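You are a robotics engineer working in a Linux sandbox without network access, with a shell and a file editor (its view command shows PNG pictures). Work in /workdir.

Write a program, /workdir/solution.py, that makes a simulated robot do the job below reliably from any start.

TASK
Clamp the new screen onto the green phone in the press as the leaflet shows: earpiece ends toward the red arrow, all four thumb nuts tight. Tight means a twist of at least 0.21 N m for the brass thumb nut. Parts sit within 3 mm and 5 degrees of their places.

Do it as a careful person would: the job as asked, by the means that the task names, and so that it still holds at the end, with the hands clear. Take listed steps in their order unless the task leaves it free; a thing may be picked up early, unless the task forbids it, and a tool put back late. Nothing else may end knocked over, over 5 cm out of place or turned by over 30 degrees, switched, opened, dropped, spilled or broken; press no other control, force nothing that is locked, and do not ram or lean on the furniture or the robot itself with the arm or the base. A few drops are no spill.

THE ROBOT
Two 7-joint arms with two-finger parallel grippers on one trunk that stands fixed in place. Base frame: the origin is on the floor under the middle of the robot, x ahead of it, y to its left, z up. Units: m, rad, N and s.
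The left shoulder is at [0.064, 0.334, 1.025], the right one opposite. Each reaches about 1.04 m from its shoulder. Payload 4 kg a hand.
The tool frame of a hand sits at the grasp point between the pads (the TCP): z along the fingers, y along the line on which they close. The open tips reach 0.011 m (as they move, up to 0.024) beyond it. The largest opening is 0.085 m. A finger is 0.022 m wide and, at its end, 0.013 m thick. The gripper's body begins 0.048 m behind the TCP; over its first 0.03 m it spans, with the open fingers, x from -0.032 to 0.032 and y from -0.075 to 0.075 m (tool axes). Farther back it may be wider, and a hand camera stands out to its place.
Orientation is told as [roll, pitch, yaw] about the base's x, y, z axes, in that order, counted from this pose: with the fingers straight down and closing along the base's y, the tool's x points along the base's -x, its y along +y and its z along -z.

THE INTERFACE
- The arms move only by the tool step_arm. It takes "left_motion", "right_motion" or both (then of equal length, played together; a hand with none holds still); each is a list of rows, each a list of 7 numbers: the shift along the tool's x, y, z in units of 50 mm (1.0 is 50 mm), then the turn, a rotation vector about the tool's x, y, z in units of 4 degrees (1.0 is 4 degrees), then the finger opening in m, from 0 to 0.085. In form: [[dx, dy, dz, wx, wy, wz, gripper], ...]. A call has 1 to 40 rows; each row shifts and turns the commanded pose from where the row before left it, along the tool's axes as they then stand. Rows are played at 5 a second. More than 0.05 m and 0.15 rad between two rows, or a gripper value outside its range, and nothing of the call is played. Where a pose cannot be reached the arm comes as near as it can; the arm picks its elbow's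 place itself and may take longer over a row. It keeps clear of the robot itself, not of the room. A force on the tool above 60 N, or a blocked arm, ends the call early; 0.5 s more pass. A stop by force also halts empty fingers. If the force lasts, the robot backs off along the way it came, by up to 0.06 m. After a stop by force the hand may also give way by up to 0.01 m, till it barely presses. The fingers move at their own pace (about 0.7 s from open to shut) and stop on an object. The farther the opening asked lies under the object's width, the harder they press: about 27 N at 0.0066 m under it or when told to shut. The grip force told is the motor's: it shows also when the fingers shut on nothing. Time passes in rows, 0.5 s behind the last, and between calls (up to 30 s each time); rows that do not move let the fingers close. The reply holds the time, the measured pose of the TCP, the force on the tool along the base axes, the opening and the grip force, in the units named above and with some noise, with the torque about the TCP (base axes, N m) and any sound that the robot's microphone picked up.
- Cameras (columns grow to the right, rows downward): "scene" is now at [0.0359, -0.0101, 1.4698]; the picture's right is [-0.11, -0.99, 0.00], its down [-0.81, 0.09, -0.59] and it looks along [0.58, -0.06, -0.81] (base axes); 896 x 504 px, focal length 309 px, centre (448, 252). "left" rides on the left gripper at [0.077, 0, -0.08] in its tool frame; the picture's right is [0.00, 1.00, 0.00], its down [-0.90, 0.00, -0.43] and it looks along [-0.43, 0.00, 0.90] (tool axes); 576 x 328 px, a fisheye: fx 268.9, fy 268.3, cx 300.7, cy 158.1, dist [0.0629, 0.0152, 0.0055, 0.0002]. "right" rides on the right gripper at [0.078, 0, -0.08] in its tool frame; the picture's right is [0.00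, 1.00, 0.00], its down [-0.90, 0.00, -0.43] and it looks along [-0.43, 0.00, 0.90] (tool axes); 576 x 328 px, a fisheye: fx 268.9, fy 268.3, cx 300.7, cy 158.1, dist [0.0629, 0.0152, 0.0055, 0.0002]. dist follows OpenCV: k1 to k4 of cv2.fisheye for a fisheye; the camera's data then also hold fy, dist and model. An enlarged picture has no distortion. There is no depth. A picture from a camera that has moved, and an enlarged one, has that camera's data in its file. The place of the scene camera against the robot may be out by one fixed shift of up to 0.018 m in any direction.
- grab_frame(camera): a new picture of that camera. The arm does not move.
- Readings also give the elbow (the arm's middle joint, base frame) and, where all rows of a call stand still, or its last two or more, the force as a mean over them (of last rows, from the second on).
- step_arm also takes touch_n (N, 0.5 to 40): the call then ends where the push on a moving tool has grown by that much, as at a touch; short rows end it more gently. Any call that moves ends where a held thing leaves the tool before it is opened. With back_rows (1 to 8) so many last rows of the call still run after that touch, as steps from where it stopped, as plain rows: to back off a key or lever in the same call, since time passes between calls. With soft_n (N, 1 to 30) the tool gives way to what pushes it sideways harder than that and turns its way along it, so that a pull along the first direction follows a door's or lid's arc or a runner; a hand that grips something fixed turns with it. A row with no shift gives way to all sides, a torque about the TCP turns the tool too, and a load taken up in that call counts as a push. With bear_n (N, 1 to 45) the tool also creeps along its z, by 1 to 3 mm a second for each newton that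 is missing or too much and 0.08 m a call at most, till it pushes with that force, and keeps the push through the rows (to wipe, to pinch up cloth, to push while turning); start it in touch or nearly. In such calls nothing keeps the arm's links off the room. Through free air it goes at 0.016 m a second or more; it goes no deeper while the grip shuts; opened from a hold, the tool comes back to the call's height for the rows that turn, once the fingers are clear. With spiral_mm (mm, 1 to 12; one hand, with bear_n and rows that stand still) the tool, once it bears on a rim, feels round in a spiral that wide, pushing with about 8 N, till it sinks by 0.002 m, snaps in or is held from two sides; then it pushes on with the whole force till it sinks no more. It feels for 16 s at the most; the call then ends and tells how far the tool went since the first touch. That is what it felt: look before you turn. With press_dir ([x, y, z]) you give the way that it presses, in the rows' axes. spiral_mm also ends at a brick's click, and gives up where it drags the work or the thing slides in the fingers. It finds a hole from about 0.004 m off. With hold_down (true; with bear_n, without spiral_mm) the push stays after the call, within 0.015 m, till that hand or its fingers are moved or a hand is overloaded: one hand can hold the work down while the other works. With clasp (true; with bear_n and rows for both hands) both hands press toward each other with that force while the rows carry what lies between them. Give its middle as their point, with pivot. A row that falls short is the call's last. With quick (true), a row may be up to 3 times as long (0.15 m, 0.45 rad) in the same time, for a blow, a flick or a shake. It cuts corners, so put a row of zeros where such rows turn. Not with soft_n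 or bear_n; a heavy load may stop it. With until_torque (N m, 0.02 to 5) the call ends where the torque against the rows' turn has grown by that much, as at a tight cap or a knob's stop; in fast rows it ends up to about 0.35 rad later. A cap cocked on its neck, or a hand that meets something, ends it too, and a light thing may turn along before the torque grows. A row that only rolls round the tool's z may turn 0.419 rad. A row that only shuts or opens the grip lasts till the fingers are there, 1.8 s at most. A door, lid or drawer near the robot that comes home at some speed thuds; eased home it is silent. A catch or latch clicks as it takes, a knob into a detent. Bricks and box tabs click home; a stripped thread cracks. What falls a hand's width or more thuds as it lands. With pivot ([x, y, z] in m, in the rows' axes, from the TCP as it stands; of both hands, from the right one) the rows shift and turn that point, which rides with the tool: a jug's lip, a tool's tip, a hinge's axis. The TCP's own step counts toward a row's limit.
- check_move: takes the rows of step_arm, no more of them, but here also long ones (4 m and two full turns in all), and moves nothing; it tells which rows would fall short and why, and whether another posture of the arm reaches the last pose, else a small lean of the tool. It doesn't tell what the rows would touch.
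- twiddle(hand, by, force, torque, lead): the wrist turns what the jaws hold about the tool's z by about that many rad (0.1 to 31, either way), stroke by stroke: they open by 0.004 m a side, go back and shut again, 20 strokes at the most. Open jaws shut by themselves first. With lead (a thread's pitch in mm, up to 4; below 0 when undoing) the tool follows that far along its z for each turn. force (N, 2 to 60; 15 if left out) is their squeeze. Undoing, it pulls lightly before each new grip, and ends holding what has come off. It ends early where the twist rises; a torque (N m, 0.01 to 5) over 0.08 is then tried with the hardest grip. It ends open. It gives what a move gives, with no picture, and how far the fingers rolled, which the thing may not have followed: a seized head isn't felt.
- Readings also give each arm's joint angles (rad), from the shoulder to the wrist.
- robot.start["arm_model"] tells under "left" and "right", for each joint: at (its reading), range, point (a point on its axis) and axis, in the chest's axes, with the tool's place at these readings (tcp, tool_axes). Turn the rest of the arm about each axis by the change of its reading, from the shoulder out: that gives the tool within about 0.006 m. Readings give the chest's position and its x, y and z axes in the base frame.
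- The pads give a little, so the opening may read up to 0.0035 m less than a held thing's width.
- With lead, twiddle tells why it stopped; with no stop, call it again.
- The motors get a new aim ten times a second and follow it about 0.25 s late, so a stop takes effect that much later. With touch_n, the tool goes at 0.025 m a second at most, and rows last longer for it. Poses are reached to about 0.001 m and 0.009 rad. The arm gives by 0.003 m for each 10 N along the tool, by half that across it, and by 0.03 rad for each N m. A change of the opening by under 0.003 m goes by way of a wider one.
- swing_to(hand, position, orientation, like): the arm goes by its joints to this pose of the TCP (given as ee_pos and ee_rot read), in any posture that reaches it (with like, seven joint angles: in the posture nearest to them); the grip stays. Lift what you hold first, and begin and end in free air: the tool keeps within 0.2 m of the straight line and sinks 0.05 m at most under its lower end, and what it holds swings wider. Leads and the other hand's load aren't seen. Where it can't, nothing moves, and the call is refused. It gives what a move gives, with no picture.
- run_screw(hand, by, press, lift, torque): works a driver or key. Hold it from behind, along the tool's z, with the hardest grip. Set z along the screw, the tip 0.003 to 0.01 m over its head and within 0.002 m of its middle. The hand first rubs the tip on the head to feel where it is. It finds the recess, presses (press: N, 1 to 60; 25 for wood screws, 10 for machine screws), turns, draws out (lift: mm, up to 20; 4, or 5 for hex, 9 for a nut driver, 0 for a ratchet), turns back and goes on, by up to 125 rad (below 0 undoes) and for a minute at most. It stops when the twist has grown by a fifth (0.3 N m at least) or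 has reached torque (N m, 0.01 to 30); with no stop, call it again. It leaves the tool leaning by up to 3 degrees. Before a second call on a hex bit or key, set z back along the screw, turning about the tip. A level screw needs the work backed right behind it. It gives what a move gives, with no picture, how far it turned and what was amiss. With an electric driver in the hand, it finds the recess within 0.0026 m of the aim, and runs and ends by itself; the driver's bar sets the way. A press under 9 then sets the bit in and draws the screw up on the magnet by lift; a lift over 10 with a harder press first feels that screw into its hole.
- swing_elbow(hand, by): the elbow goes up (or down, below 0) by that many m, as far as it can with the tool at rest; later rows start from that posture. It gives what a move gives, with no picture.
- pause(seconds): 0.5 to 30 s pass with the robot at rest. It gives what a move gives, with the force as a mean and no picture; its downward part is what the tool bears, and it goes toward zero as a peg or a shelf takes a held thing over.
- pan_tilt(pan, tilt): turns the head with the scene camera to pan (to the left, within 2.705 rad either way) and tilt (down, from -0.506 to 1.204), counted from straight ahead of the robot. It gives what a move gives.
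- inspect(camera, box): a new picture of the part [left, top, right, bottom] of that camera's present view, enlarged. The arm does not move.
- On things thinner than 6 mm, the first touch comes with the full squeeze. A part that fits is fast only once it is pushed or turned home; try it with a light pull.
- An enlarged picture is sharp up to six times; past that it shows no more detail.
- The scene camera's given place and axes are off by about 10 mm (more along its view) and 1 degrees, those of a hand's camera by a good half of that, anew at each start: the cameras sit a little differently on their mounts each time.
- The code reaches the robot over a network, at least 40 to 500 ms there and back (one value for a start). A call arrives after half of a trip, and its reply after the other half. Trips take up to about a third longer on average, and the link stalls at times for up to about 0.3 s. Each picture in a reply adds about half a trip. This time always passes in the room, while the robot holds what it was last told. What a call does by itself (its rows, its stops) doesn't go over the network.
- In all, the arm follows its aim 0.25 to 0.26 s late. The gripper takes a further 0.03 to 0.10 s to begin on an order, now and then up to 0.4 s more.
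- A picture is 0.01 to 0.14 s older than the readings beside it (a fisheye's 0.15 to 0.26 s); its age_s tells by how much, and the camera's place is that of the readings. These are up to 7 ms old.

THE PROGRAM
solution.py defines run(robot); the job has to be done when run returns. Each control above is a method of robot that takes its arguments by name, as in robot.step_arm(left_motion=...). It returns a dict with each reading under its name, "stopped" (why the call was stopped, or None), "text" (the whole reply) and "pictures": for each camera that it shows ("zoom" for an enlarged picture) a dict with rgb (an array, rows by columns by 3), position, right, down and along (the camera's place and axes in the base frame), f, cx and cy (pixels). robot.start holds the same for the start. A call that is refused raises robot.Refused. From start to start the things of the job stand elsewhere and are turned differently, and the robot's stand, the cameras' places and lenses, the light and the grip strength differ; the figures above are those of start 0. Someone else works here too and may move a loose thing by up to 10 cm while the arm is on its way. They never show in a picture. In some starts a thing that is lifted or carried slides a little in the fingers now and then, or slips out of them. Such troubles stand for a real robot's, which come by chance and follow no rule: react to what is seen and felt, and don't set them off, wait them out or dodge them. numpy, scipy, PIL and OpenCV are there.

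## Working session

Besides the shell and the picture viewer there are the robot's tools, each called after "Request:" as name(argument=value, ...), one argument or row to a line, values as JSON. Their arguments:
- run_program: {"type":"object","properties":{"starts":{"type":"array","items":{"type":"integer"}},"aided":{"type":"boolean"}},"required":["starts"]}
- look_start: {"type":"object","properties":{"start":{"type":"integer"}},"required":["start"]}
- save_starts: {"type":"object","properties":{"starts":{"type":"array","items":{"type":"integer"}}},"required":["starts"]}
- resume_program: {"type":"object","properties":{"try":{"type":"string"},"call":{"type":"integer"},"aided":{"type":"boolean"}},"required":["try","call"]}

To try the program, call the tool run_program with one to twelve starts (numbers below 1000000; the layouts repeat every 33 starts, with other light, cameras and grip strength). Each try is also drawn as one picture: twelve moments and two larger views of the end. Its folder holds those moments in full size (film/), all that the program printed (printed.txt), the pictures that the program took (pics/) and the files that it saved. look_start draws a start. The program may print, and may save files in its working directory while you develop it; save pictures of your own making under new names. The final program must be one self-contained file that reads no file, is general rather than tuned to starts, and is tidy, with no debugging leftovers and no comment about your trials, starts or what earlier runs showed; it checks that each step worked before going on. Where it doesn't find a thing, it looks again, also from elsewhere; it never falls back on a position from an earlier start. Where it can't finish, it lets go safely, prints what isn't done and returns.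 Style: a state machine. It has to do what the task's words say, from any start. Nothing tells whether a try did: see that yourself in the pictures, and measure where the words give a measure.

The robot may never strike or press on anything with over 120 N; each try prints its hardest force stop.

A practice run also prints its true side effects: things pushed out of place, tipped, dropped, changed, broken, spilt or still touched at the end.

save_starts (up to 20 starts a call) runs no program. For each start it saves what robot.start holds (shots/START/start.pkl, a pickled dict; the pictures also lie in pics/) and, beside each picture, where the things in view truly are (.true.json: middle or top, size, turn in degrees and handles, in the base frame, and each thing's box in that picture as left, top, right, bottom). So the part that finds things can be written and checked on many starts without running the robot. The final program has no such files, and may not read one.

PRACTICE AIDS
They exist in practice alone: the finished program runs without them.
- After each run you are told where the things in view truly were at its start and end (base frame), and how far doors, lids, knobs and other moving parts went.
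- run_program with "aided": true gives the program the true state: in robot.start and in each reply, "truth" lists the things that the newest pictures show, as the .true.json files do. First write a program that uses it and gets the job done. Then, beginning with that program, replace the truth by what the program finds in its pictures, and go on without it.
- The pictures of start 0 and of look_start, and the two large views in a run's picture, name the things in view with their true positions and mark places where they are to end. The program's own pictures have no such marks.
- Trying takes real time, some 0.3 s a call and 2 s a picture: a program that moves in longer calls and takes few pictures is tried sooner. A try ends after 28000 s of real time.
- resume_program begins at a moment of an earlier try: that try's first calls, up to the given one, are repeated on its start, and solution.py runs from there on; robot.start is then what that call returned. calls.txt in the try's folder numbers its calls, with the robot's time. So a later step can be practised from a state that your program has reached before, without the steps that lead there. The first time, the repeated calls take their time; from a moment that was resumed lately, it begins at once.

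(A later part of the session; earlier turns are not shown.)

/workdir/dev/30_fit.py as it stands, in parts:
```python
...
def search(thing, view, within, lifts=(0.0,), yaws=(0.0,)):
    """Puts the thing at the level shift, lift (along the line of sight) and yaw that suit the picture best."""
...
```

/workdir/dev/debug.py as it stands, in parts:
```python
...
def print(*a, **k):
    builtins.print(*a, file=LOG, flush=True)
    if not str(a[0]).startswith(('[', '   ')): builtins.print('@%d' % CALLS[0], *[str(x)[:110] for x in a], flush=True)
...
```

View /tmp/v.png

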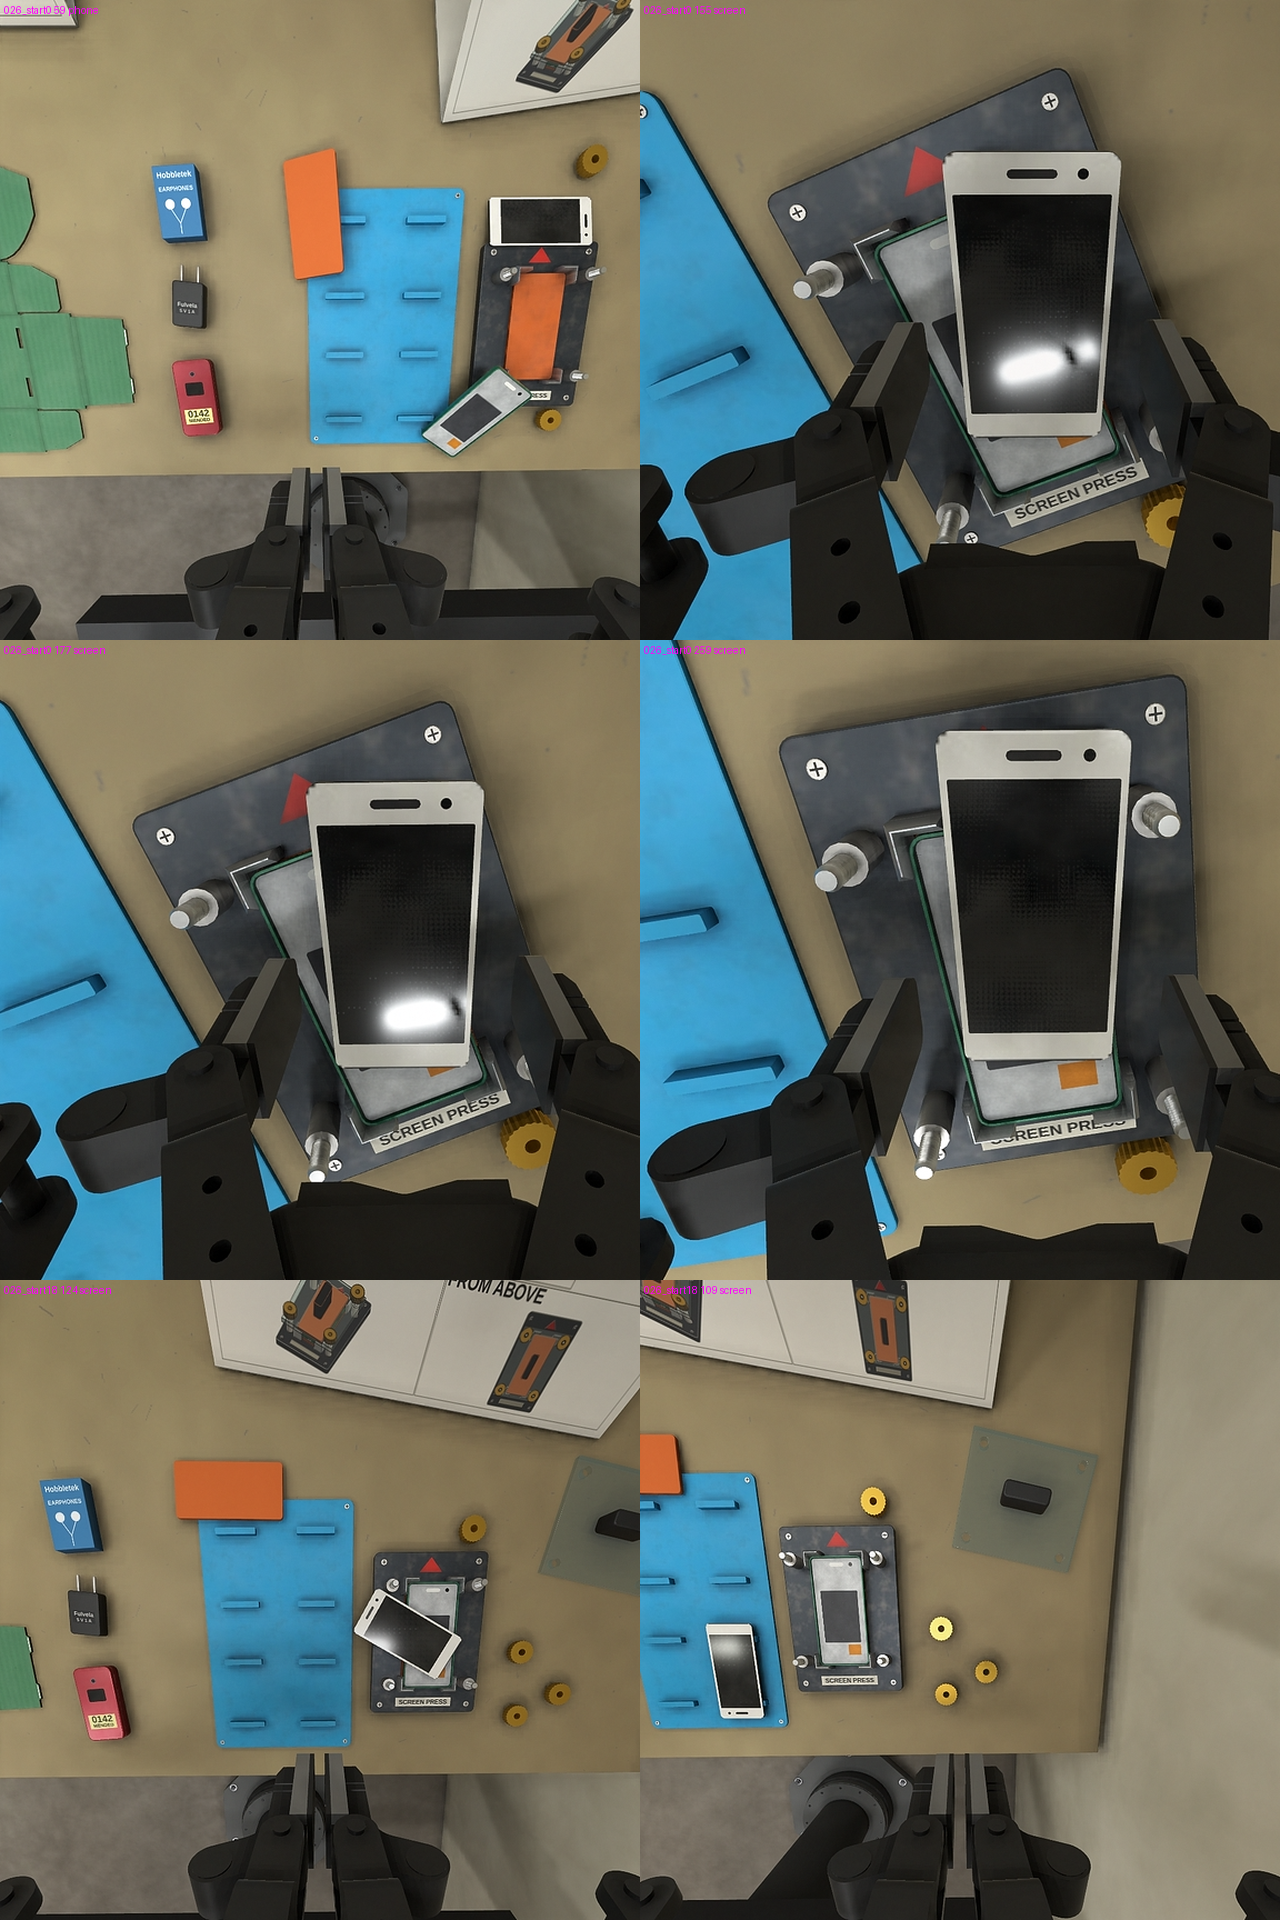

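```bash
cd /workdir/dev; python3 - <<'E'
import re,glob,collections,numpy as np
K=collections.defaultdict(list)
for f in sorted(glob.glob('/workdir/runs/02[126]_*/log.txt')):
    kind=None; D=collections.defaultdict(list); lev=None
    for l in open(f):
        m=re.search(r'measure_up \[(.*?)\].*mount \[(.*?)\]',l)
        if m: lev=float(m.group(1).split()[2]); mz=float(m.group(2).split()[2])
        m=re.search(r'choose (\w+) (?:carry |push |drag |SLIDE )?([rl])',l)
        if m and l.startswith('['): kind=m.group(1); arm=m.group(2)
        m=re.search(r'(approach|check).*?m(\d\.\d\d) \[(.*?)\].*true \[(.*?)\]',l)
        if m and float(m.group(2))>0.7 and arm=='r':
            e=float(m.group(3).split()[2])-float(m.group(4).split()[2]); D[kind].append(e); K[kind,m.group(1)].append(e-(lev-740))
    print(f.split('/')[3],lev,mz,' '.join('%s %s'%(k[:2],np.round(v,1)[:5]) for k,v in D.items()))
for k,v in sorted(K.items()): print(k,len(v),np.mean(v).round(2),np.std(v).round(2))
E
```

```text
021_start0 739.67 -11.8 pa [-1.  -0.1] ph [-0.4]
021_start13 739.86 2.78 ph [-0.2 -0.   0.5  0.3] pa [-0.6  0.3 -0.2  0.1] sc [0.6 0.2] pl [ 0.2  0.5 -0. ] nu [1.8 1.5 1.5 1.3]
021_start18 739.65 -9.4 pa [-0.2 -0.1] ph [-0.5 -0.1  0.4  0.3  0.3]
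021_start2 739.95 -0.38 pa [-1.   0.6  0.7  0.4] ph [0.7 0.4] sc [0.5 0.2] pl [-0.1 -0.1] nu [1.5 1.7 1.9 0.4 1.4]
022_start0 740.52 -13.12 pa [0.7 0.8] ph [0.1 1. ] sc [0.5 1.2 2.  1.  1. ] pl [1.9 0.6]
022_start1 739.83 -2.28 ph [-0.9 -0.3  0.   0.3] pa [-0.2  0.3] sc [0.3 0.2] pl [-0.  -0.1]
022_start10 740.43 -10.41 ph [0.3 1.2 0.9 0.3 1. ] pa [0.6 1.7] sc [ 0.9  0.1 -0.   0.7] pl [0.9 0.5]
022_start11 740.09 4.03 pa [1.1 1.1] ph [1.2 0.5]
022_start18 739.37 -9.21 pa [-0.7 -0.3 -1.2 -1.3 -0.1] ph [ 0.1 -0.5  0.4 -0.2] sc [-1.3 -0.8 -0.4 -0.2] pl [-0.4 -0.6]
022_start3 739.92 -0.67 pa [-0.6  0.6 -0.9  0.6] ph [0.5 0.4] sc [0.  1.4 0.  0.3] pl [-0.2  0.2]
022_start5 739.5 11.98 pa [-0.2  0.  -0.1 -0.2] ph [-0.5 -0. ] sc [-0.6 -0.1] pl [-0.6 -0.5 -0.1 -0.3  0.1]
022_start6 739.78 0.46 pa [0.3 0.5] ph [0.1 0.3] sc [-0.4 -0.4 -0.2  0.3  0.6]
022_start7 739.6 -1.92 ph [-0.5 -0.5 -0.1  0. ] pa [-0.8 -0.3] sc [-0.2  0. ] pl [ 0.1 -0.3]
022_start8 740.22 11.14 pa [-0.4  1.1] ph [0.6 0.8] sc [-0.2  0.6  0.7] pl [1.  0.4]
026_start0 740.53 -13.05 pa [1.8 0.9] ph [0.5 2.1 1.1] sc [0.7 1.3 1.5 1.2 2.1]
026_start11 739.84 4.41 pa [ 0.4  0.8 -0.2  0.5] ph [0.5 0.2] sc [1.8 4.  0.7 1.2 2.2] pl [0.2 0.1]
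026_start15 739.24 6.05 pa [-0.2 -0.3 -1.2 -0.5] ph [-0.8 -0.3] sc [-0.6 -0.5] pl [-0.6 -0.7]
026_start16 740.7 -9.65 ph [1.2 1.1] sc [1.5 1.1] pa [1.  0.6] pl [1.  0.6]
026_start18 739.75 -9.55 pa [ 0.2  0.3 -0.1] ph [0.4 0.3 0.4 0.2] sc [0.2 0.4]
026_start6 740.23 0.09 pa [ 0.8  0.8  0.5 -0.2  0.9] ph [0.8 0.7] sc [0.9 0.5 1.  0.7] pl [0.4 0.5]
026_start8 739.77 11.43 pa [0.3 0.6] ph [-0.5  0.3] sc [0.4 0.2] pl [0.2 0.3]
026_start9 739.28 9.74 pa [-0.7  0.2 -0.2 -0.2] ph [-0.2 -0.2] sc [ 0.3 -0.3 -0.1 -0.1] pl [-0.3 -0.6]
('nut', 'approach') 10 1.58 0.41
('nut', 'check') 1 0.93 0.0
('pad', 'approach') 35 0.12 0.54
('pad', 'check') 32 0.46 0.34
('phone', 'approach') 37 0.37 0.46
('phone', 'check') 27 0.41 0.2
('plate', 'approach') 23 0.32 0.33
('plate', 'check') 16 0.16 0.14
('screen', 'approach') 52 0.59 0.7
('screen', 'check') 34 1.0 0.93
```

```bash
cd /workdir/dev; F='s/  */ /g; s/\[ /[/g; s/ \]/]/g; s/the commanded pose.*//; s/goal/g/'; ./L 026_start6 61 125 190 | sed "$F"; echo; ./L 026_start11 62 140 190| grep -v sight_load| sed "$F"; echo; ./L 026_start18 90 101 190; ./L 026_start16 0 50
```

```text
[62 178s] sight_load m1.00/0.94 off [-0.5 -0.21 -0.12 -0.02 0.01 0.16] slip [0.19 0.09 -0.06 -0.16 -0.03 -0.15]
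[65] check off [-0.39 -0.19 -0.01 -0.03 -0.08 0.1] m0.94 [579.31 -215.17 761.72] tilt 0.1 | true [579. -215. 761.] tilt 0 yaw -90.0
[65 183s] choose screen carry r c6.7 y180 p12 r-10.0 x16,1 z-3.1 o63 g [510.79 -80.93 751.34]
[68 192s] approach m1.00 [732.52 -122.35 747.87] tilt 9.5 | true [733. -122. 747.] tilt 10 yaw -172.0 carry r c3.1 y180 p12 r-9.0 x16,1 z-2.6 o63 g [510.79 -80.93 751.34]
 STOP step_arm stopped in row 1 (right hand): the held thing left the tool; 
[71 201s] take width 46.4 force 0
take: the screen is not between the fingers
[80 218s] survey ['screen', 'pad', 'plate', 'nut', 'nut', 'nut', 'nut']
[80 218s] choose screen carry r c16.1 y-170 p12 r-12.0 x8,1 z-3.1 o68 g [510.79 -80.93 751.34]
[83 244s] approach m1.00 [736.35 -122. 747.47] tilt 11.7 | true [736. -122. 747.] tilt 12 yaw -172.0 NONE
[83 244s] choose screen carry l c23.6 y-170 p32 r-9.0 x7,-0 z1.8 o68 g [510.79 -80.93 751.34]
[93 302s] learn_left_eye mount [-6.88 -3.58 -2.87 -0.44 0.14 0.58] [0.83 0.92 0.92]
[96 318s] approach m1.00 [736.09 -121.59 747.67] tilt 11.5 | true [736. -122. 747.] tilt 12 yaw -172.0 carry l c23.4 y-170 p32 r-11.0 x15,0 z0.8 o68 g [510.79 -80.93 751.34]
[101 329s] sight_load m0.96/0.94 off [224.47 -41.82 58.95 0.42 1.01 -82.67] slip [-1.72 0.38 -0.32 -0.09 -0.52 0.22]
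[101 329s] take width 58.8 force 29
[105 341s] sight_load m0.96/0.94 off [0.26 -0.09 55.79 0.12 0.16 0.2] slip [-1.72 0.47 -0.27 -0.25 -0.57 0.02]
[107 348s] sight_load m0.99/0.94 off [0.03 -0.05 0.26 -0.4 0.72 0.21] slip [-1.86 0.33 -0.27 0.3 -1.13 -0.13]
[110] check off [-68.27 133.63 -12.53 -0.13 0.32 0.13] m1.00 [511.06 -81.54 753.3] tilt 0.3 | true [511. -82. 752.] tilt 0 yaw -90.0
[110 353s] choose screen carry r c0.0 y180 p0 r0.0 x0,0 z-0.5 o63 g [579.32 -215.17 764.23]
[114 366s] approach m1.00 [511.27 -82.25 752.96] tilt 0.0 | true [511. -82. 752.] tilt 0 yaw -90.0 carry r c0.0 y180 p0 r0.0 x0,0 z-0.5 o63 g [579.32 -215.17 764.23]
[119 377s] sight_load m1.00/0.94 off [-68.19 133.33 46.71 -0.49 0.33 0.12] slip [0.25 -0.18 0.02 0.4 -0.2 -0.06]
[119 377s] take width 55.6 force 29
[121 379s] sight_load m1.00/0.95 off [-0.2 -0.08 44.08 -0.34 -0.18 0.14] slip [0.27 -0.24 0.04 0.6 -0.05 -0.06]
[123 383s] sight_load m1.00/0.96 off [-0.95 0.62 6.4 0.29 -0.13 0.16] slip [0.3 -0.2 0.09 0.6 0.09 -0.08]
[125 385s] sight_load m1.00/0.96 off [0.68 -0.13 6.42 -0.25 0.14 -0.37] slip [0.29 -0.27 0.09 0.75 0.06 -0.06]

[64] check off [-0.23 0.29 -0.18 0.03 -0.01 0.15] m1.00 [530.31 -164.82 761.16] tilt 0.0 | true [530. -164. 761.] tilt 0 yaw -90.0
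[64 189s] choose screen push r c0.0 y0 p0 r-18.9 x-73,1 z2.2 o4 g [645.01 -57.85 749.12]
[67 216s] approach m0.70 [565.16 -59.17 750.63] tilt 19.2 | true [564. -59. 750.] tilt 19 yaw -90.0 push r c0.0 y0 p-0 r-19.2 x-73,0 z1.9 o4 g [645.15 -58.12 749.12]
[72 231s] slide 
[73] check off [88.43 95.12 -14.51 18.82 -0.75 -5.48] m0.85 [618.69 -70.21 750.84] tilt 18.8 | true [592. -68. 749.] tilt 16 yaw -95.0
[73 231s] choose screen push r c0.0 y0 p-0 r-18.8 x-73,1 z2.5 o4 g [673.51 -74.77 748.6]
[76 244s] approach m0.54 [599.71 -68.89 752.88] tilt 19.6 | true [592. -68. 749.] tilt 16 yaw -95.0 push r c0.0 y0 p-0 r-18.8 x-73,1 z2.5 o4 g [673.51 -74.77 748.6]
approach: the screen is not where it should be
[83 262s] survey ['screen', 'pad', 'plate', 'nut', 'nut', 'nut', 'nut']
[83 262s] choose screen push r c0.0 y0 p-0 r-15.2 x-73,1 z3.6 o4 g [646.38 -73.45 747.41]
[86 287s] approach m0.70 [591.84 -67.6 749.27] tilt 15.8 | true [592. -68. 749.] tilt 16 yaw -95.0 push r c0.0 y-0 p-0 r-15.8 x-73,1 z3.1 o4 g [646.63 -72.34 747.73]
[91 302s] slide 
[92] check off [99.29 94.03 -14.34 15.49 -2.68 -4.19] m0.96 [629.51 -71.21 751.03] tilt 15.7 | true [630. -72. 747.] tilt 13 yaw -95.0
[92 302s] choose screen carry r c0.6 y180 p-6 r0.0 x16,0 z0.6 o63 g [530.31 -164.82 763.84]
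[95 314s] approach m1.00 [630.8 -72.8 747.73] tilt 13.3 | true [630. -72. 747.] tilt 13 yaw -95.0 NONE
[95 314s] choose screen push r c0.0 y90 p13 r-0.1 x-77,-1 z-2.9 o4 g [685.63 -77.21 746.17]
[99 341s] approach m0.95 [630.54 -71.87 748.21] tilt 13.1 | true [630. -72. 747.] tilt 13 yaw -95.0 push r c0.0 y-0 p-0 r-13.1 x-73,1 z4.5 o4 g [685.36 -76.29 746.65]
[104 354s] slide 
[105] check off [129.25 90.48 -16.23 14.45 -1.84 -4.95] m0.86 [659.49 -74.74 749.16] tilt 14.6 | true [630. -72. 747.] tilt 13 yaw -95.0
[105 354s] choose screen carry r c1.9 y180 p-6 r3.0 x16,-0 z-0.5 o63 g [530.31 -164.82 763.84]
[108 367s] approach m0.48 [646.75 -73.92 747.6] tilt 15.0 | true [630. -72. 747.] tilt 13 yaw -95.0 carry r c1.9 y180 p-6 r3.0 x16,-0 z-0.5 o63 g [530.31 -164.82 763.84]
approach: the screen is not where it should be
[115 378s] survey ['screen', 'pad', 'plate', 'nut', 'nut', 'nut', 'nut']
[115 378s] choose screen push r c0.0 y90 p13 r-0.6 x-77,-9 z-2.2 o4 g [660.96 -75.22 746.59]
[118 395s] approach m0.93 [630.27 -72.18 748.19] tilt 13.1 | true [630. -72. 747.] tilt 13 yaw -95.0 push r c0.0 y90 p13 r-0.0 x-77,-9 z-1.4 o4 g [660.18 -74.47 746.63]
[123 409s] slide 
[124] check off [128.29 90.28 -18.59 13.09 -0.43 -5.31] m0.97 [658.57 -74.9 746.81] tilt 13.1 | true [659. -75. 747.] tilt 13 yaw -95.0
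[124 409s] choose screen carry r c5.7 y180 p0 r10.0 x8,-1 z-5.0 o63 g [461.4 -31.14 750.99]
[127 418s] approach m1.00 [660.37 -75.12 747.76] tilt 13.1 | true [659. -75. 747.] tilt 13 yaw -95.0 carry r c2.1 y180 p0 r10.0 x8,-1 z-5.1 o63 g [461.4 -31.14 750.99]
[132 429s] take width 55.4 force 15

[90 273s] approach m1.00 [747.43 -198.59 751.19] tilt 13.9 | true [748. -199. 751.] tilt 14 yaw 2.0 carry r c1.8 y-0 p0 r-13.0 x16,-2 z-6.8 o63 goal [560.64 -131.09 750.63]
[95 285s] sight_load m0.98/0.87 off [186.56 -68.01 59.03 0.99 3.94 -88.87] slip [-0.08 0.81 2.21 -1.45 -0.25 -0.05]
[95 285s] take width 53.1 force 36
[97 291s] sight_load m0.98/0.87 off [0.26 0.05 57.61 -2.49 -0.22 0.19] slip [0.14 1.19 1.08 -3.97 -0.56 -0.15]
[99 295s] sight_load m0.98/0.87 off [-0.8 0.25 2.89 -0.14 -0.27 0.2] slip [0.11 1.21 1.02 -3.95 -0.47 -0.12]
[100 298s] sight_load m0.98/0.87 off [-0.8 0.25 2.89 -0.14 -0.27 0.2] slip [0.11 1.21 1.02 -3.95 -0.47 -0.12]
lower: the screen has left the fingers
[19 55s] measure_up [582.84 -165.06 729.16] yaw 0.09 mount [7.18 -2.19 1.56 0.68 0.18 0.15] loose 
measure_up: the pictures of the press disagree
[46 142s] measure_up [580.28 -164.9 740.7] yaw 0.03 mount [8.34 -2.64 -9.65 0.66 0.13 0.26] loose papaphscplnunununu
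[46 142s] choose pad carry l c1.1 y-0 p6 r0.0 x0,0 z0.9 o66 goal [580.28 -164.9 752.7]
```

```bash
cd /workdir/dev; wc -l *.py *.sh | tail -40; cat build.sh; cat 10_geom.py 20_view.py 30_fit.py
```

```text
   139 45_bench.py
   202 50_arm.py
   253 55_plan.py
   441 70_job.py
     2 _resume.py
     1 _stop.py
   145 debug.py
     2 ed.py
    20 lib.py
    78 m_dims.py
    12 m_map.py
    30 m_parts.py
    44 m_parts2.py
    35 m_press.py
    19 m_press2.py
    21 m_rack.py
    16 m_tab.py
    12 mont.py
    35 off.py
     7 resume.py
    11 t_cal.py
    23 t_cal2.py
    13 t_choose.py
    21 t_collect.py
    19 t_detect.py
    18 t_hard.py
    18 t_noway.py
    13 t_nut.py
    23 t_plan.py
    24 t_plate.py
    30 t_survey.py
     7 t_v.py
    19 x_bear.py
    28 x_drag.py
    18 x_nut.py
    44 x_roll.py
    33 x_scr.py
    34 x_tol.py
     2 build.sh
  2557 total
#!/bin/sh
cd /workdir/dev; cat [0-9][0-9]_*.py $@ > ../solution.py; cd ..; python3 -m py_compile solution.py && wc -l solution.py
"""Loads the screen press in the leaflet's order (pad, phone, screen, pad, plate) and tightens its four nuts.

Things are found by fitting their known outlines to enlarged pictures from the hand cameras.
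The work itself is the state machine `Job` at the end of the file.
"""
import re

import cv2
import numpy as np
from scipy.optimize import least_squares
from scipy.spatial.transform import Rotation

MM = 0.001
UP = np.array([0.0, 0.0, 1.0])
DOWNWARD = np.diag([-1.0, 1.0, -1.0])


# ---------------------------------------------------------------- geometry

def unit(v):
    return v / np.linalg.norm(v, axis=-1, keepdims=True)


def turn(axis, degrees):
    return Rotation.from_euler(axis, degrees, degrees=True).as_matrix()


def spin(vector):
    return Rotation.from_rotvec(vector).as_matrix()


def spin_between(a, b):
    """The rotation vector (base axes) that takes the axes a to the axes b."""
    return Rotation.from_matrix(b @ a.T).as_rotvec()


def degrees_between(a, b):
    return float(np.degrees(np.arccos(np.clip(unit(a) @ unit(b), -1, 1))))


def wrap(degrees):
    return (degrees + 180.0) % 360.0 - 180.0


class Pose:
    """A rigid frame: its origin p and its axes, the columns of R."""

    def __init__(self, p=(0, 0, 0), R=None):
        self.p = np.array(p, float)
        self.R = np.eye(3) if R is None else np.array(R, float)

    def __matmul__(self, other):
        return Pose(self.p + self.R @ other.p, self.R @ other.R)

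    def inverse(self):
        return Pose(-self.R.T @ self.p, self.R.T)

    def to_outer(self, points):
        return np.asarray(points) @ self.R.T + self.p

    def to_inner(self, points):
        return (np.asarray(points) - self.p) @ self.R

    def shifted(self, by):
        return Pose(self.p + by, self.R)

    def nudged(self, step):
        """Shifted by step[:3] and turned about its own origin by step[3:] (outer axes)."""
        return Pose(self.p + step[:3], spin(step[3:]) @ self.R)

    def step_to(self, other):
        return np.r_[other.p - self.p, spin_between(self.R, other.R)]

    @property
    def yaw(self):
        return float(np.degrees(np.arctan2(self.R[1, 0], self.R[0, 0])))

    @property
    def tilt(self):
        return float(np.degrees(np.arccos(min(1.0, abs(self.R[2, 2])))))


# ---------------------------------------------------------------- pictures

LENS_R = Rotation.from_euler("xyz", [-25.5, 0, 90], degrees=True).as_matrix()
LENS = Pose([0.0775, 0.0, -0.080], LENS_R)      # a hand camera in its tool frame, as told
BENCH_COLOUR = np.array([150.0, 136.0, 98.0])   # pictures are balanced to this bench colour
PLATE_TINT = np.array([114.0, 135.0, 135.0])    # whatever is seen through the plate comes nearer to this


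def untinted(colours):
    gap = np.log((colours + 4) / PLATE_TINT)
    return 100 * np.linalg.norm(gap - 0.55 * gap.mean(axis=2, keepdims=True), axis=2)


CHANNELS = {
    "light": lambda colours: colours.mean(axis=2),
    "red": lambda colours: colours @ (1.0, -1.0, 0.0),
    "blue": lambda colours: colours @ (-1.0, 0.0, 1.0),
    "warm": lambda colours: colours @ (0.7, 0.3, -1.0),
    "untinted": untinted,
}
FAINTEST_EDGE = {"light": 3.0, "red": 3.0, "blue": 3.0, "warm": 1.5, "untinted": 1.5}


def tip_reach(opening):
    """How far the finger tips stand out beyond the TCP at this opening."""
    return 0.011 + np.sqrt(0.0575 ** 2 - (opening / 2 - 0.0057) ** 2) - 0.04405


def corners(x, y, z):
    return np.array([[a, b, c] for a in x for b in y for c in z], float)


class Eye:
    """What is learnt about one hand camera: its true mount and its colour gains."""

    def __init__(self):
        self.mount = LENS
        self.gain = np.ones(3)
        self.known = False


class View:
    """An enlarged (pinhole) picture and the tool pose from which it was taken."""

    def __init__(self, picture, tool, eye, opening):
        self.rgb = picture["rgb"]
        self.f = float(picture["f"])
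        self.centre = np.array([picture["cx"], picture["cy"]], float) - 0.5
        self.tool, self.eye, self.opening = tool, eye, opening
        self.slack = np.zeros(6)
        self._channels = {}

    @property
    def camera(self):
        return self.tool.nudged(self.slack) @ self.eye.mount

    def project(self, points):
        inner = self.camera.to_inner(points)
        return self.centre + self.f * inner[..., :2] / np.maximum(inner[..., 2:], 0.005)

    def colours(self):
        return self.rgb.astype(np.float32) * self.eye.gain.astype(np.float32)

    def channel(self, name):
        if name not in self._channels:
            plain = CHANNELS[name](self.colours()).astype(np.float32)
            self._channels[name] = cv2.GaussianBlur(plain, (0, 0), 0.9)
        return self._channels[name]

    def slopes(self, name, border):
        """The channel's gradient, with strong edges counting no more than clear ones, in a blank border."""
        if (name, border) not in self._channels:
            smooth = cv2.GaussianBlur(self.channel(name), (0, 0), 1.5)
            slopes = np.dstack([cv2.Sobel(smooth, cv2.CV_32F, 1, 0), cv2.Sobel(smooth, cv2.CV_32F, 0, 1)]) / 8
            slopes *= self.clear()[..., None] / (np.linalg.norm(slopes, axis=2, keepdims=True) + FAINTEST_EDGE[name])
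            self._channels[name, border] = np.pad(slopes, ((border, border), (border, border), (0, 0)))
        return self._channels[name, border]

    def on_level(self, pixel, z):
        camera = self.camera
        ray = camera.R @ np.r_[(pixel - self.centre) / self.f, 1.0]
        return camera.p + ray * (z - camera.p[2]) / ray[2]

    def clear(self, covers=()):
        """1 where the picture is hidden neither by the gripper nor by these sets of points."""
        half, tip = self.opening / 2, tip_reach(self.opening)
        blocks = [corners((-0.04, 0.04), (-0.06, 0.06), (-0.075, -0.044))]
        for side in (-1, 1):
            blocks.append(corners((-0.0125, 0.0125), (side * (half - 0.0015), side * (half + 0.016)),
                                  (tip - 0.04, tip + 0.0015)))
            blocks.append(corners((-0.021, 0.021), (side * (half - 0.004), side * (half + 0.038)),
                                  (-0.07, tip - 0.037)))
        mask, tool = np.ones(self.rgb.shape[:2], np.uint8), self.tool.nudged(self.slack)
        for block in [*map(tool.to_outer, blocks), *covers]:
            outline = np.clip(self.project(block), -5000, 5000)
            cv2.fillConvexPoly(mask, cv2.convexHull(outline.astype(np.int32)), 0)
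        return mask

    def shows(self, points):
        pixels = self.project(points).astype(np.float32).reshape(1, -1, 2)
        return cv2.remap(self.clear(), pixels, None, cv2.INTER_NEAREST)[0] > 0

    def from_above(self, grid):
        """The colours seen at a grid of points, and where they are seen at all."""
        pixels = self.project(grid).astype(np.float32)
        return (cv2.remap(self.colours(), pixels, None, cv2.INTER_LINEAR),
                cv2.remap(self.clear(), pixels, None, cv2.INTER_NEAREST) > 0)


# ---------------------------------------------------------------- fitting outlines to pictures

class Outline:
    """Points along one contour of a thing, with the way out of it at each.

    The contour encloses more (sign 1) or less (sign -1) of a colour channel than lies round it.
    With `wall`, it is the top rim of a side that deep, whose foot is the edge seen where the side shows.
    A `fine` contour is too small to be looked for from far off; a `rough` one strays that far from its line.
    """

    def __init__(self, points, outward, channel, sign, wall=0.0, fine=False, rough=0.0):
        self.points, self.outward = np.array(points, float), np.array(outward, float)
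        self.channel, self.sign, self.wall, self.fine, self.rough = channel, sign, wall, fine, rough

    def seen_from(self, place):
        facing_us = np.sum((place - self.points) * self.outward, axis=1) > 0
        return self.points - np.outer(facing_us * self.wall, UP)


def polygon(vertices, z, margin, spacing=4 * MM):
    """Points on the sides of an anticlockwise polygon, leaving out its corners."""
    points, outward = [], []
    for a, b in zip(np.array(vertices), np.roll(vertices, -1, axis=0)):
        length, along = np.linalg.norm(b - a), unit(b - a)
        for s in np.linspace(margin, length - margin, max(3, round(length / spacing))):
            points.append([*(a + s * along), z])
            outward.append([along[1], -along[0], 0])
    return points, outward


def rectangle(half_x, half_y, z, margin, centre=(0, 0), spacing=4 * MM):
    signs = np.array([(1, 1), (-1, 1), (-1, -1), (1, -1)])
    return polygon(signs * (half_x, half_y) + centre, z, margin, spacing)


def circles(centres, radius, z, count=14):
    angles = np.arange(count) * 2 * np.pi / count
    ring = np.c_[np.cos(angles), np.sin(angles), np.zeros(count)]
    return np.vstack([radius * ring + (x, y, z) for x, y in centres]), np.vstack([ring] * len(centres))


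def edge_normals(view, pose, outline):
    """The contour's points in the base frame, their pixels, the picture's normals there and pixels per metre."""
    world = pose.to_outer(outline.seen_from(pose.to_inner(view.camera.p)))
    outward = outline.outward @ pose.R.T
    pixels = view.project(world)
    tangent = view.project(world + 1e-4 * np.cross(pose.R[:, 2], outward)) - pixels
    normals = unit(np.c_[tangent[:, 1], -tangent[:, 0]] + 1e-12)
    normals *= np.sign(np.sum(normals * (view.project(world + 1e-4 * outward) - pixels), axis=1, keepdims=True))
    return world, pixels, normals, view.f / np.maximum(view.camera.to_inner(world)[:, 2], 0.01)


def find_edges(view, pose, outline, reach, clear):
    """Where the picture has the contour's edge, within `reach` of where the pose puts it."""
    world, pixels, normals, scale = edge_normals(view, pose, outline)
    span = max(2.5, reach * np.median(scale))
    blur = 1.2 + outline.rough * np.median(scale)
    steps = np.arange(-np.ceil(span) - 1, np.ceil(span) + 1.1, 0.5)
    lines = (pixels[:, None] + steps[:, None] * normals[:, None]).astype(np.float32)
    values = cv2.remap(view.channel(outline.channel), lines, None, cv2.INTER_CUBIC)
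    shown = cv2.remap(clear, lines, None, cv2.INTER_NEAREST) > 0
    drop = outline.sign * (values[:, :-2] - values[:, 2:])
    peaks = (drop[:, 1:-1] >= drop[:, :-2]) & (drop[:, 1:-1] > drop[:, 2:]) & shown[:, :-4] & shown[:, 4:]
    merit = peaks * np.maximum(drop[:, 1:-1], 0) * (1 - 0.5 * (steps[2:-2] / (span + 1)) ** 2)
    best, each = merit.argmax(axis=1), np.arange(len(world))
    before, at, after = drop[each, best], drop[each, best + 1], drop[each, best + 2]
    offsets = steps[best + 2] + 0.25 * (before - after) / np.minimum(before - 2 * at + after, -1e-6)
    visible = shown[:, len(steps) // 2]
    found = visible & (merit[each, best] > 0) & (at > FAINTEST_EDGE[outline.channel])
    return world, normals, offsets, span, blur, found, visible


def fit(things, views, reaches, loose_views=True, loose_mount=False):
    """Moves the things (and a little the views, and the camera's mount) till their outlines lie on the edges seen.

    Each thing's `match` becomes the share of its visible outline that lies on an edge.
    """
    eye = views[0].eye
    size = 6 * (len(things) + len(views) + 1)
    for reach in reaches:
        normal, pull = np.zeros((size, size)), np.zeros(size)
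        for t, thing in enumerate(things):
            counts = np.zeros((len(views), 2))
            for v, view in enumerate(views):
                camera, tool = view.camera, view.tool.nudged(view.slack)
                slots = np.r_[6 * t:6 * t + 6, 6 * (len(things) + v):6 * (len(things) + v) + 6, size - 6:size]
                clear = view.clear([cover.hull(1.5 * MM) for cover in thing.covers])
                for outline in thing.outlines:
                    if outline.fine and reach > 3 * MM:
                        continue
                    world, normals, offsets, span, blur, found, visible = find_edges(view, thing.pose, outline, reach, clear)
                    counts[v] += np.sum(found & (np.abs(offsets) < blur)), visible.sum()
                    world, normals, offsets = world[found], normals[found], offsets[found]
                    inner = camera.to_inner(world)
                    slope = np.c_[normals, -np.sum(normals * inner[:, :2], axis=1) / inner[:, 2]]
                    slope = (slope * view.f / inner[:, 2:]) @ camera.R.T
                    rows = np.c_[slope, np.cross(world - thing.pose.p, slope),
                                 -slope, -np.cross(world - tool.p, slope),
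                                 -slope @ tool.R, -np.cross(world - camera.p, slope) @ tool.R]
                    width = span * (0.6 if reach > 3 * MM else 0.3) + blur - 1.2
                    weights = 1 / (1 + (offsets / width) ** 2) ** 2 / width ** 2
                    normal[np.ix_(slots, slots)] += rows.T @ (rows * weights[:, None])
                    pull[slots] += rows.T @ (weights * offsets)
            thing.matches = counts[:, 0] / np.maximum(counts[:, 1], 20)
            thing.match = counts[:, 0].sum() / max(counts[:, 1].sum(), 20)
        doubts = [thing.doubt for thing in things] + [VIEW_DOUBT if loose_views else FIXED] * len(views)
        doubts.append(MOUNT_DOUBT if loose_mount else FIXED)
        strayed = [thing.expected.step_to(thing.pose) for thing in things]
        strayed += [view.slack * loose_views for view in views] + [LENS.step_to(eye.mount) * loose_mount]
        stiffness = np.concatenate(doubts) ** -2.0
        step = np.linalg.solve(normal + np.diag(stiffness), pull - stiffness * np.concatenate(strayed)).reshape(-1, 6)
        for thing, change in zip(things, step):
            thing.pose = thing.pose.nudged(change)
        for view, change in zip(views, step[len(things):]):
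            view.slack = view.slack + change
        eye.mount = eye.mount.nudged(step[-1])


def edge_support(view, pose, outlines, radius):
    """For each shift of the picture up to `radius` pixels, how much of the outlines would lie on edges."""
    support = np.zeros((2 * radius + 1, 2 * radius + 1), np.float32)
    for outline in outlines:
        slopes = view.slopes(outline.channel, radius)
        _, pixels, normals, _ = edge_normals(view, pose, outline)
        for (u, v), normal in zip(np.round(pixels).astype(int), -outline.sign * normals):
            if 0 <= u < view.rgb.shape[1] and 0 <= v < view.rgb.shape[0]:
                support += slopes[v:v + 2 * radius + 1, u:u + 2 * radius + 1] @ normal.astype(np.float32)
    return support


def search(thing, view, within, lifts=(0.0,), yaws=(0.0,)):
    """Puts the thing at the level shift, lift (along the line of sight) and yaw that suit the picture best."""
    camera = view.camera
    depth = camera.to_inner(thing.pose.p)[2]
    radius = int(within * view.f / depth)
    sight = unit(camera.p - thing.pose.p)
    best = (-np.inf, thing.pose)
    for lift in lifts:
        for yaw in yaws:
            pose = Pose(thing.pose.p + lift * sight, turn("z", yaw) @ thing.pose.R)
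            support = edge_support(view, pose, thing.outlines, radius)
            v, u = np.unravel_index(support.argmax(), support.shape)
            if support[v, u] > best[0]:
                pixel = view.project(pose.p) + (u - radius, v - radius)
                best = (support[v, u], Pose(view.on_level(pixel, pose.p[2]), pose.R))
    thing.pose = best[1]
    return best[0]


def locate(thing, view, others=()):
    """Fits the thing to a close picture where it is expected; failing that, round there and round other poses."""
    start, fits = thing.expected, []
    for reaches in (CLOSE_FIT[4:], CLOSE_FIT):
        thing.pose = start
        fit([thing], [view], reaches, loose_views=False)
        fits.append((thing.match + 0.1, thing.match, thing.pose))
    best = max(fits, key=lambda trial: trial[0])
    for pose in [start, *others]:
        if best[1] > 0.8:
            break
        thing.pose = pose
        search(thing, view, 20 * MM, lifts=np.array([-5, 0, 5]) * MM, yaws=(-6, 0, 6) if thing.kind.alike else (0,))
        thing.expected = thing.pose
        fit([thing], [view], CLOSE_FIT, loose_views=False)
        if thing.match > best[0]:
            best = (thing.match, thing.match, thing.pose)
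    _, thing.match, thing.pose = best


CLOSE_FIT = np.array([5, 4, 3, 3, 2, 1.5, 1, 1]) * MM
FIXED = np.full(6, 1e-8)
VIEW_DOUBT = np.array([0.35 * MM] * 3 + [0.0008] * 3)
MOUNT_DOUBT = np.array([5 * MM, 5 * MM, 9 * MM] + [0.012] * 3)
```

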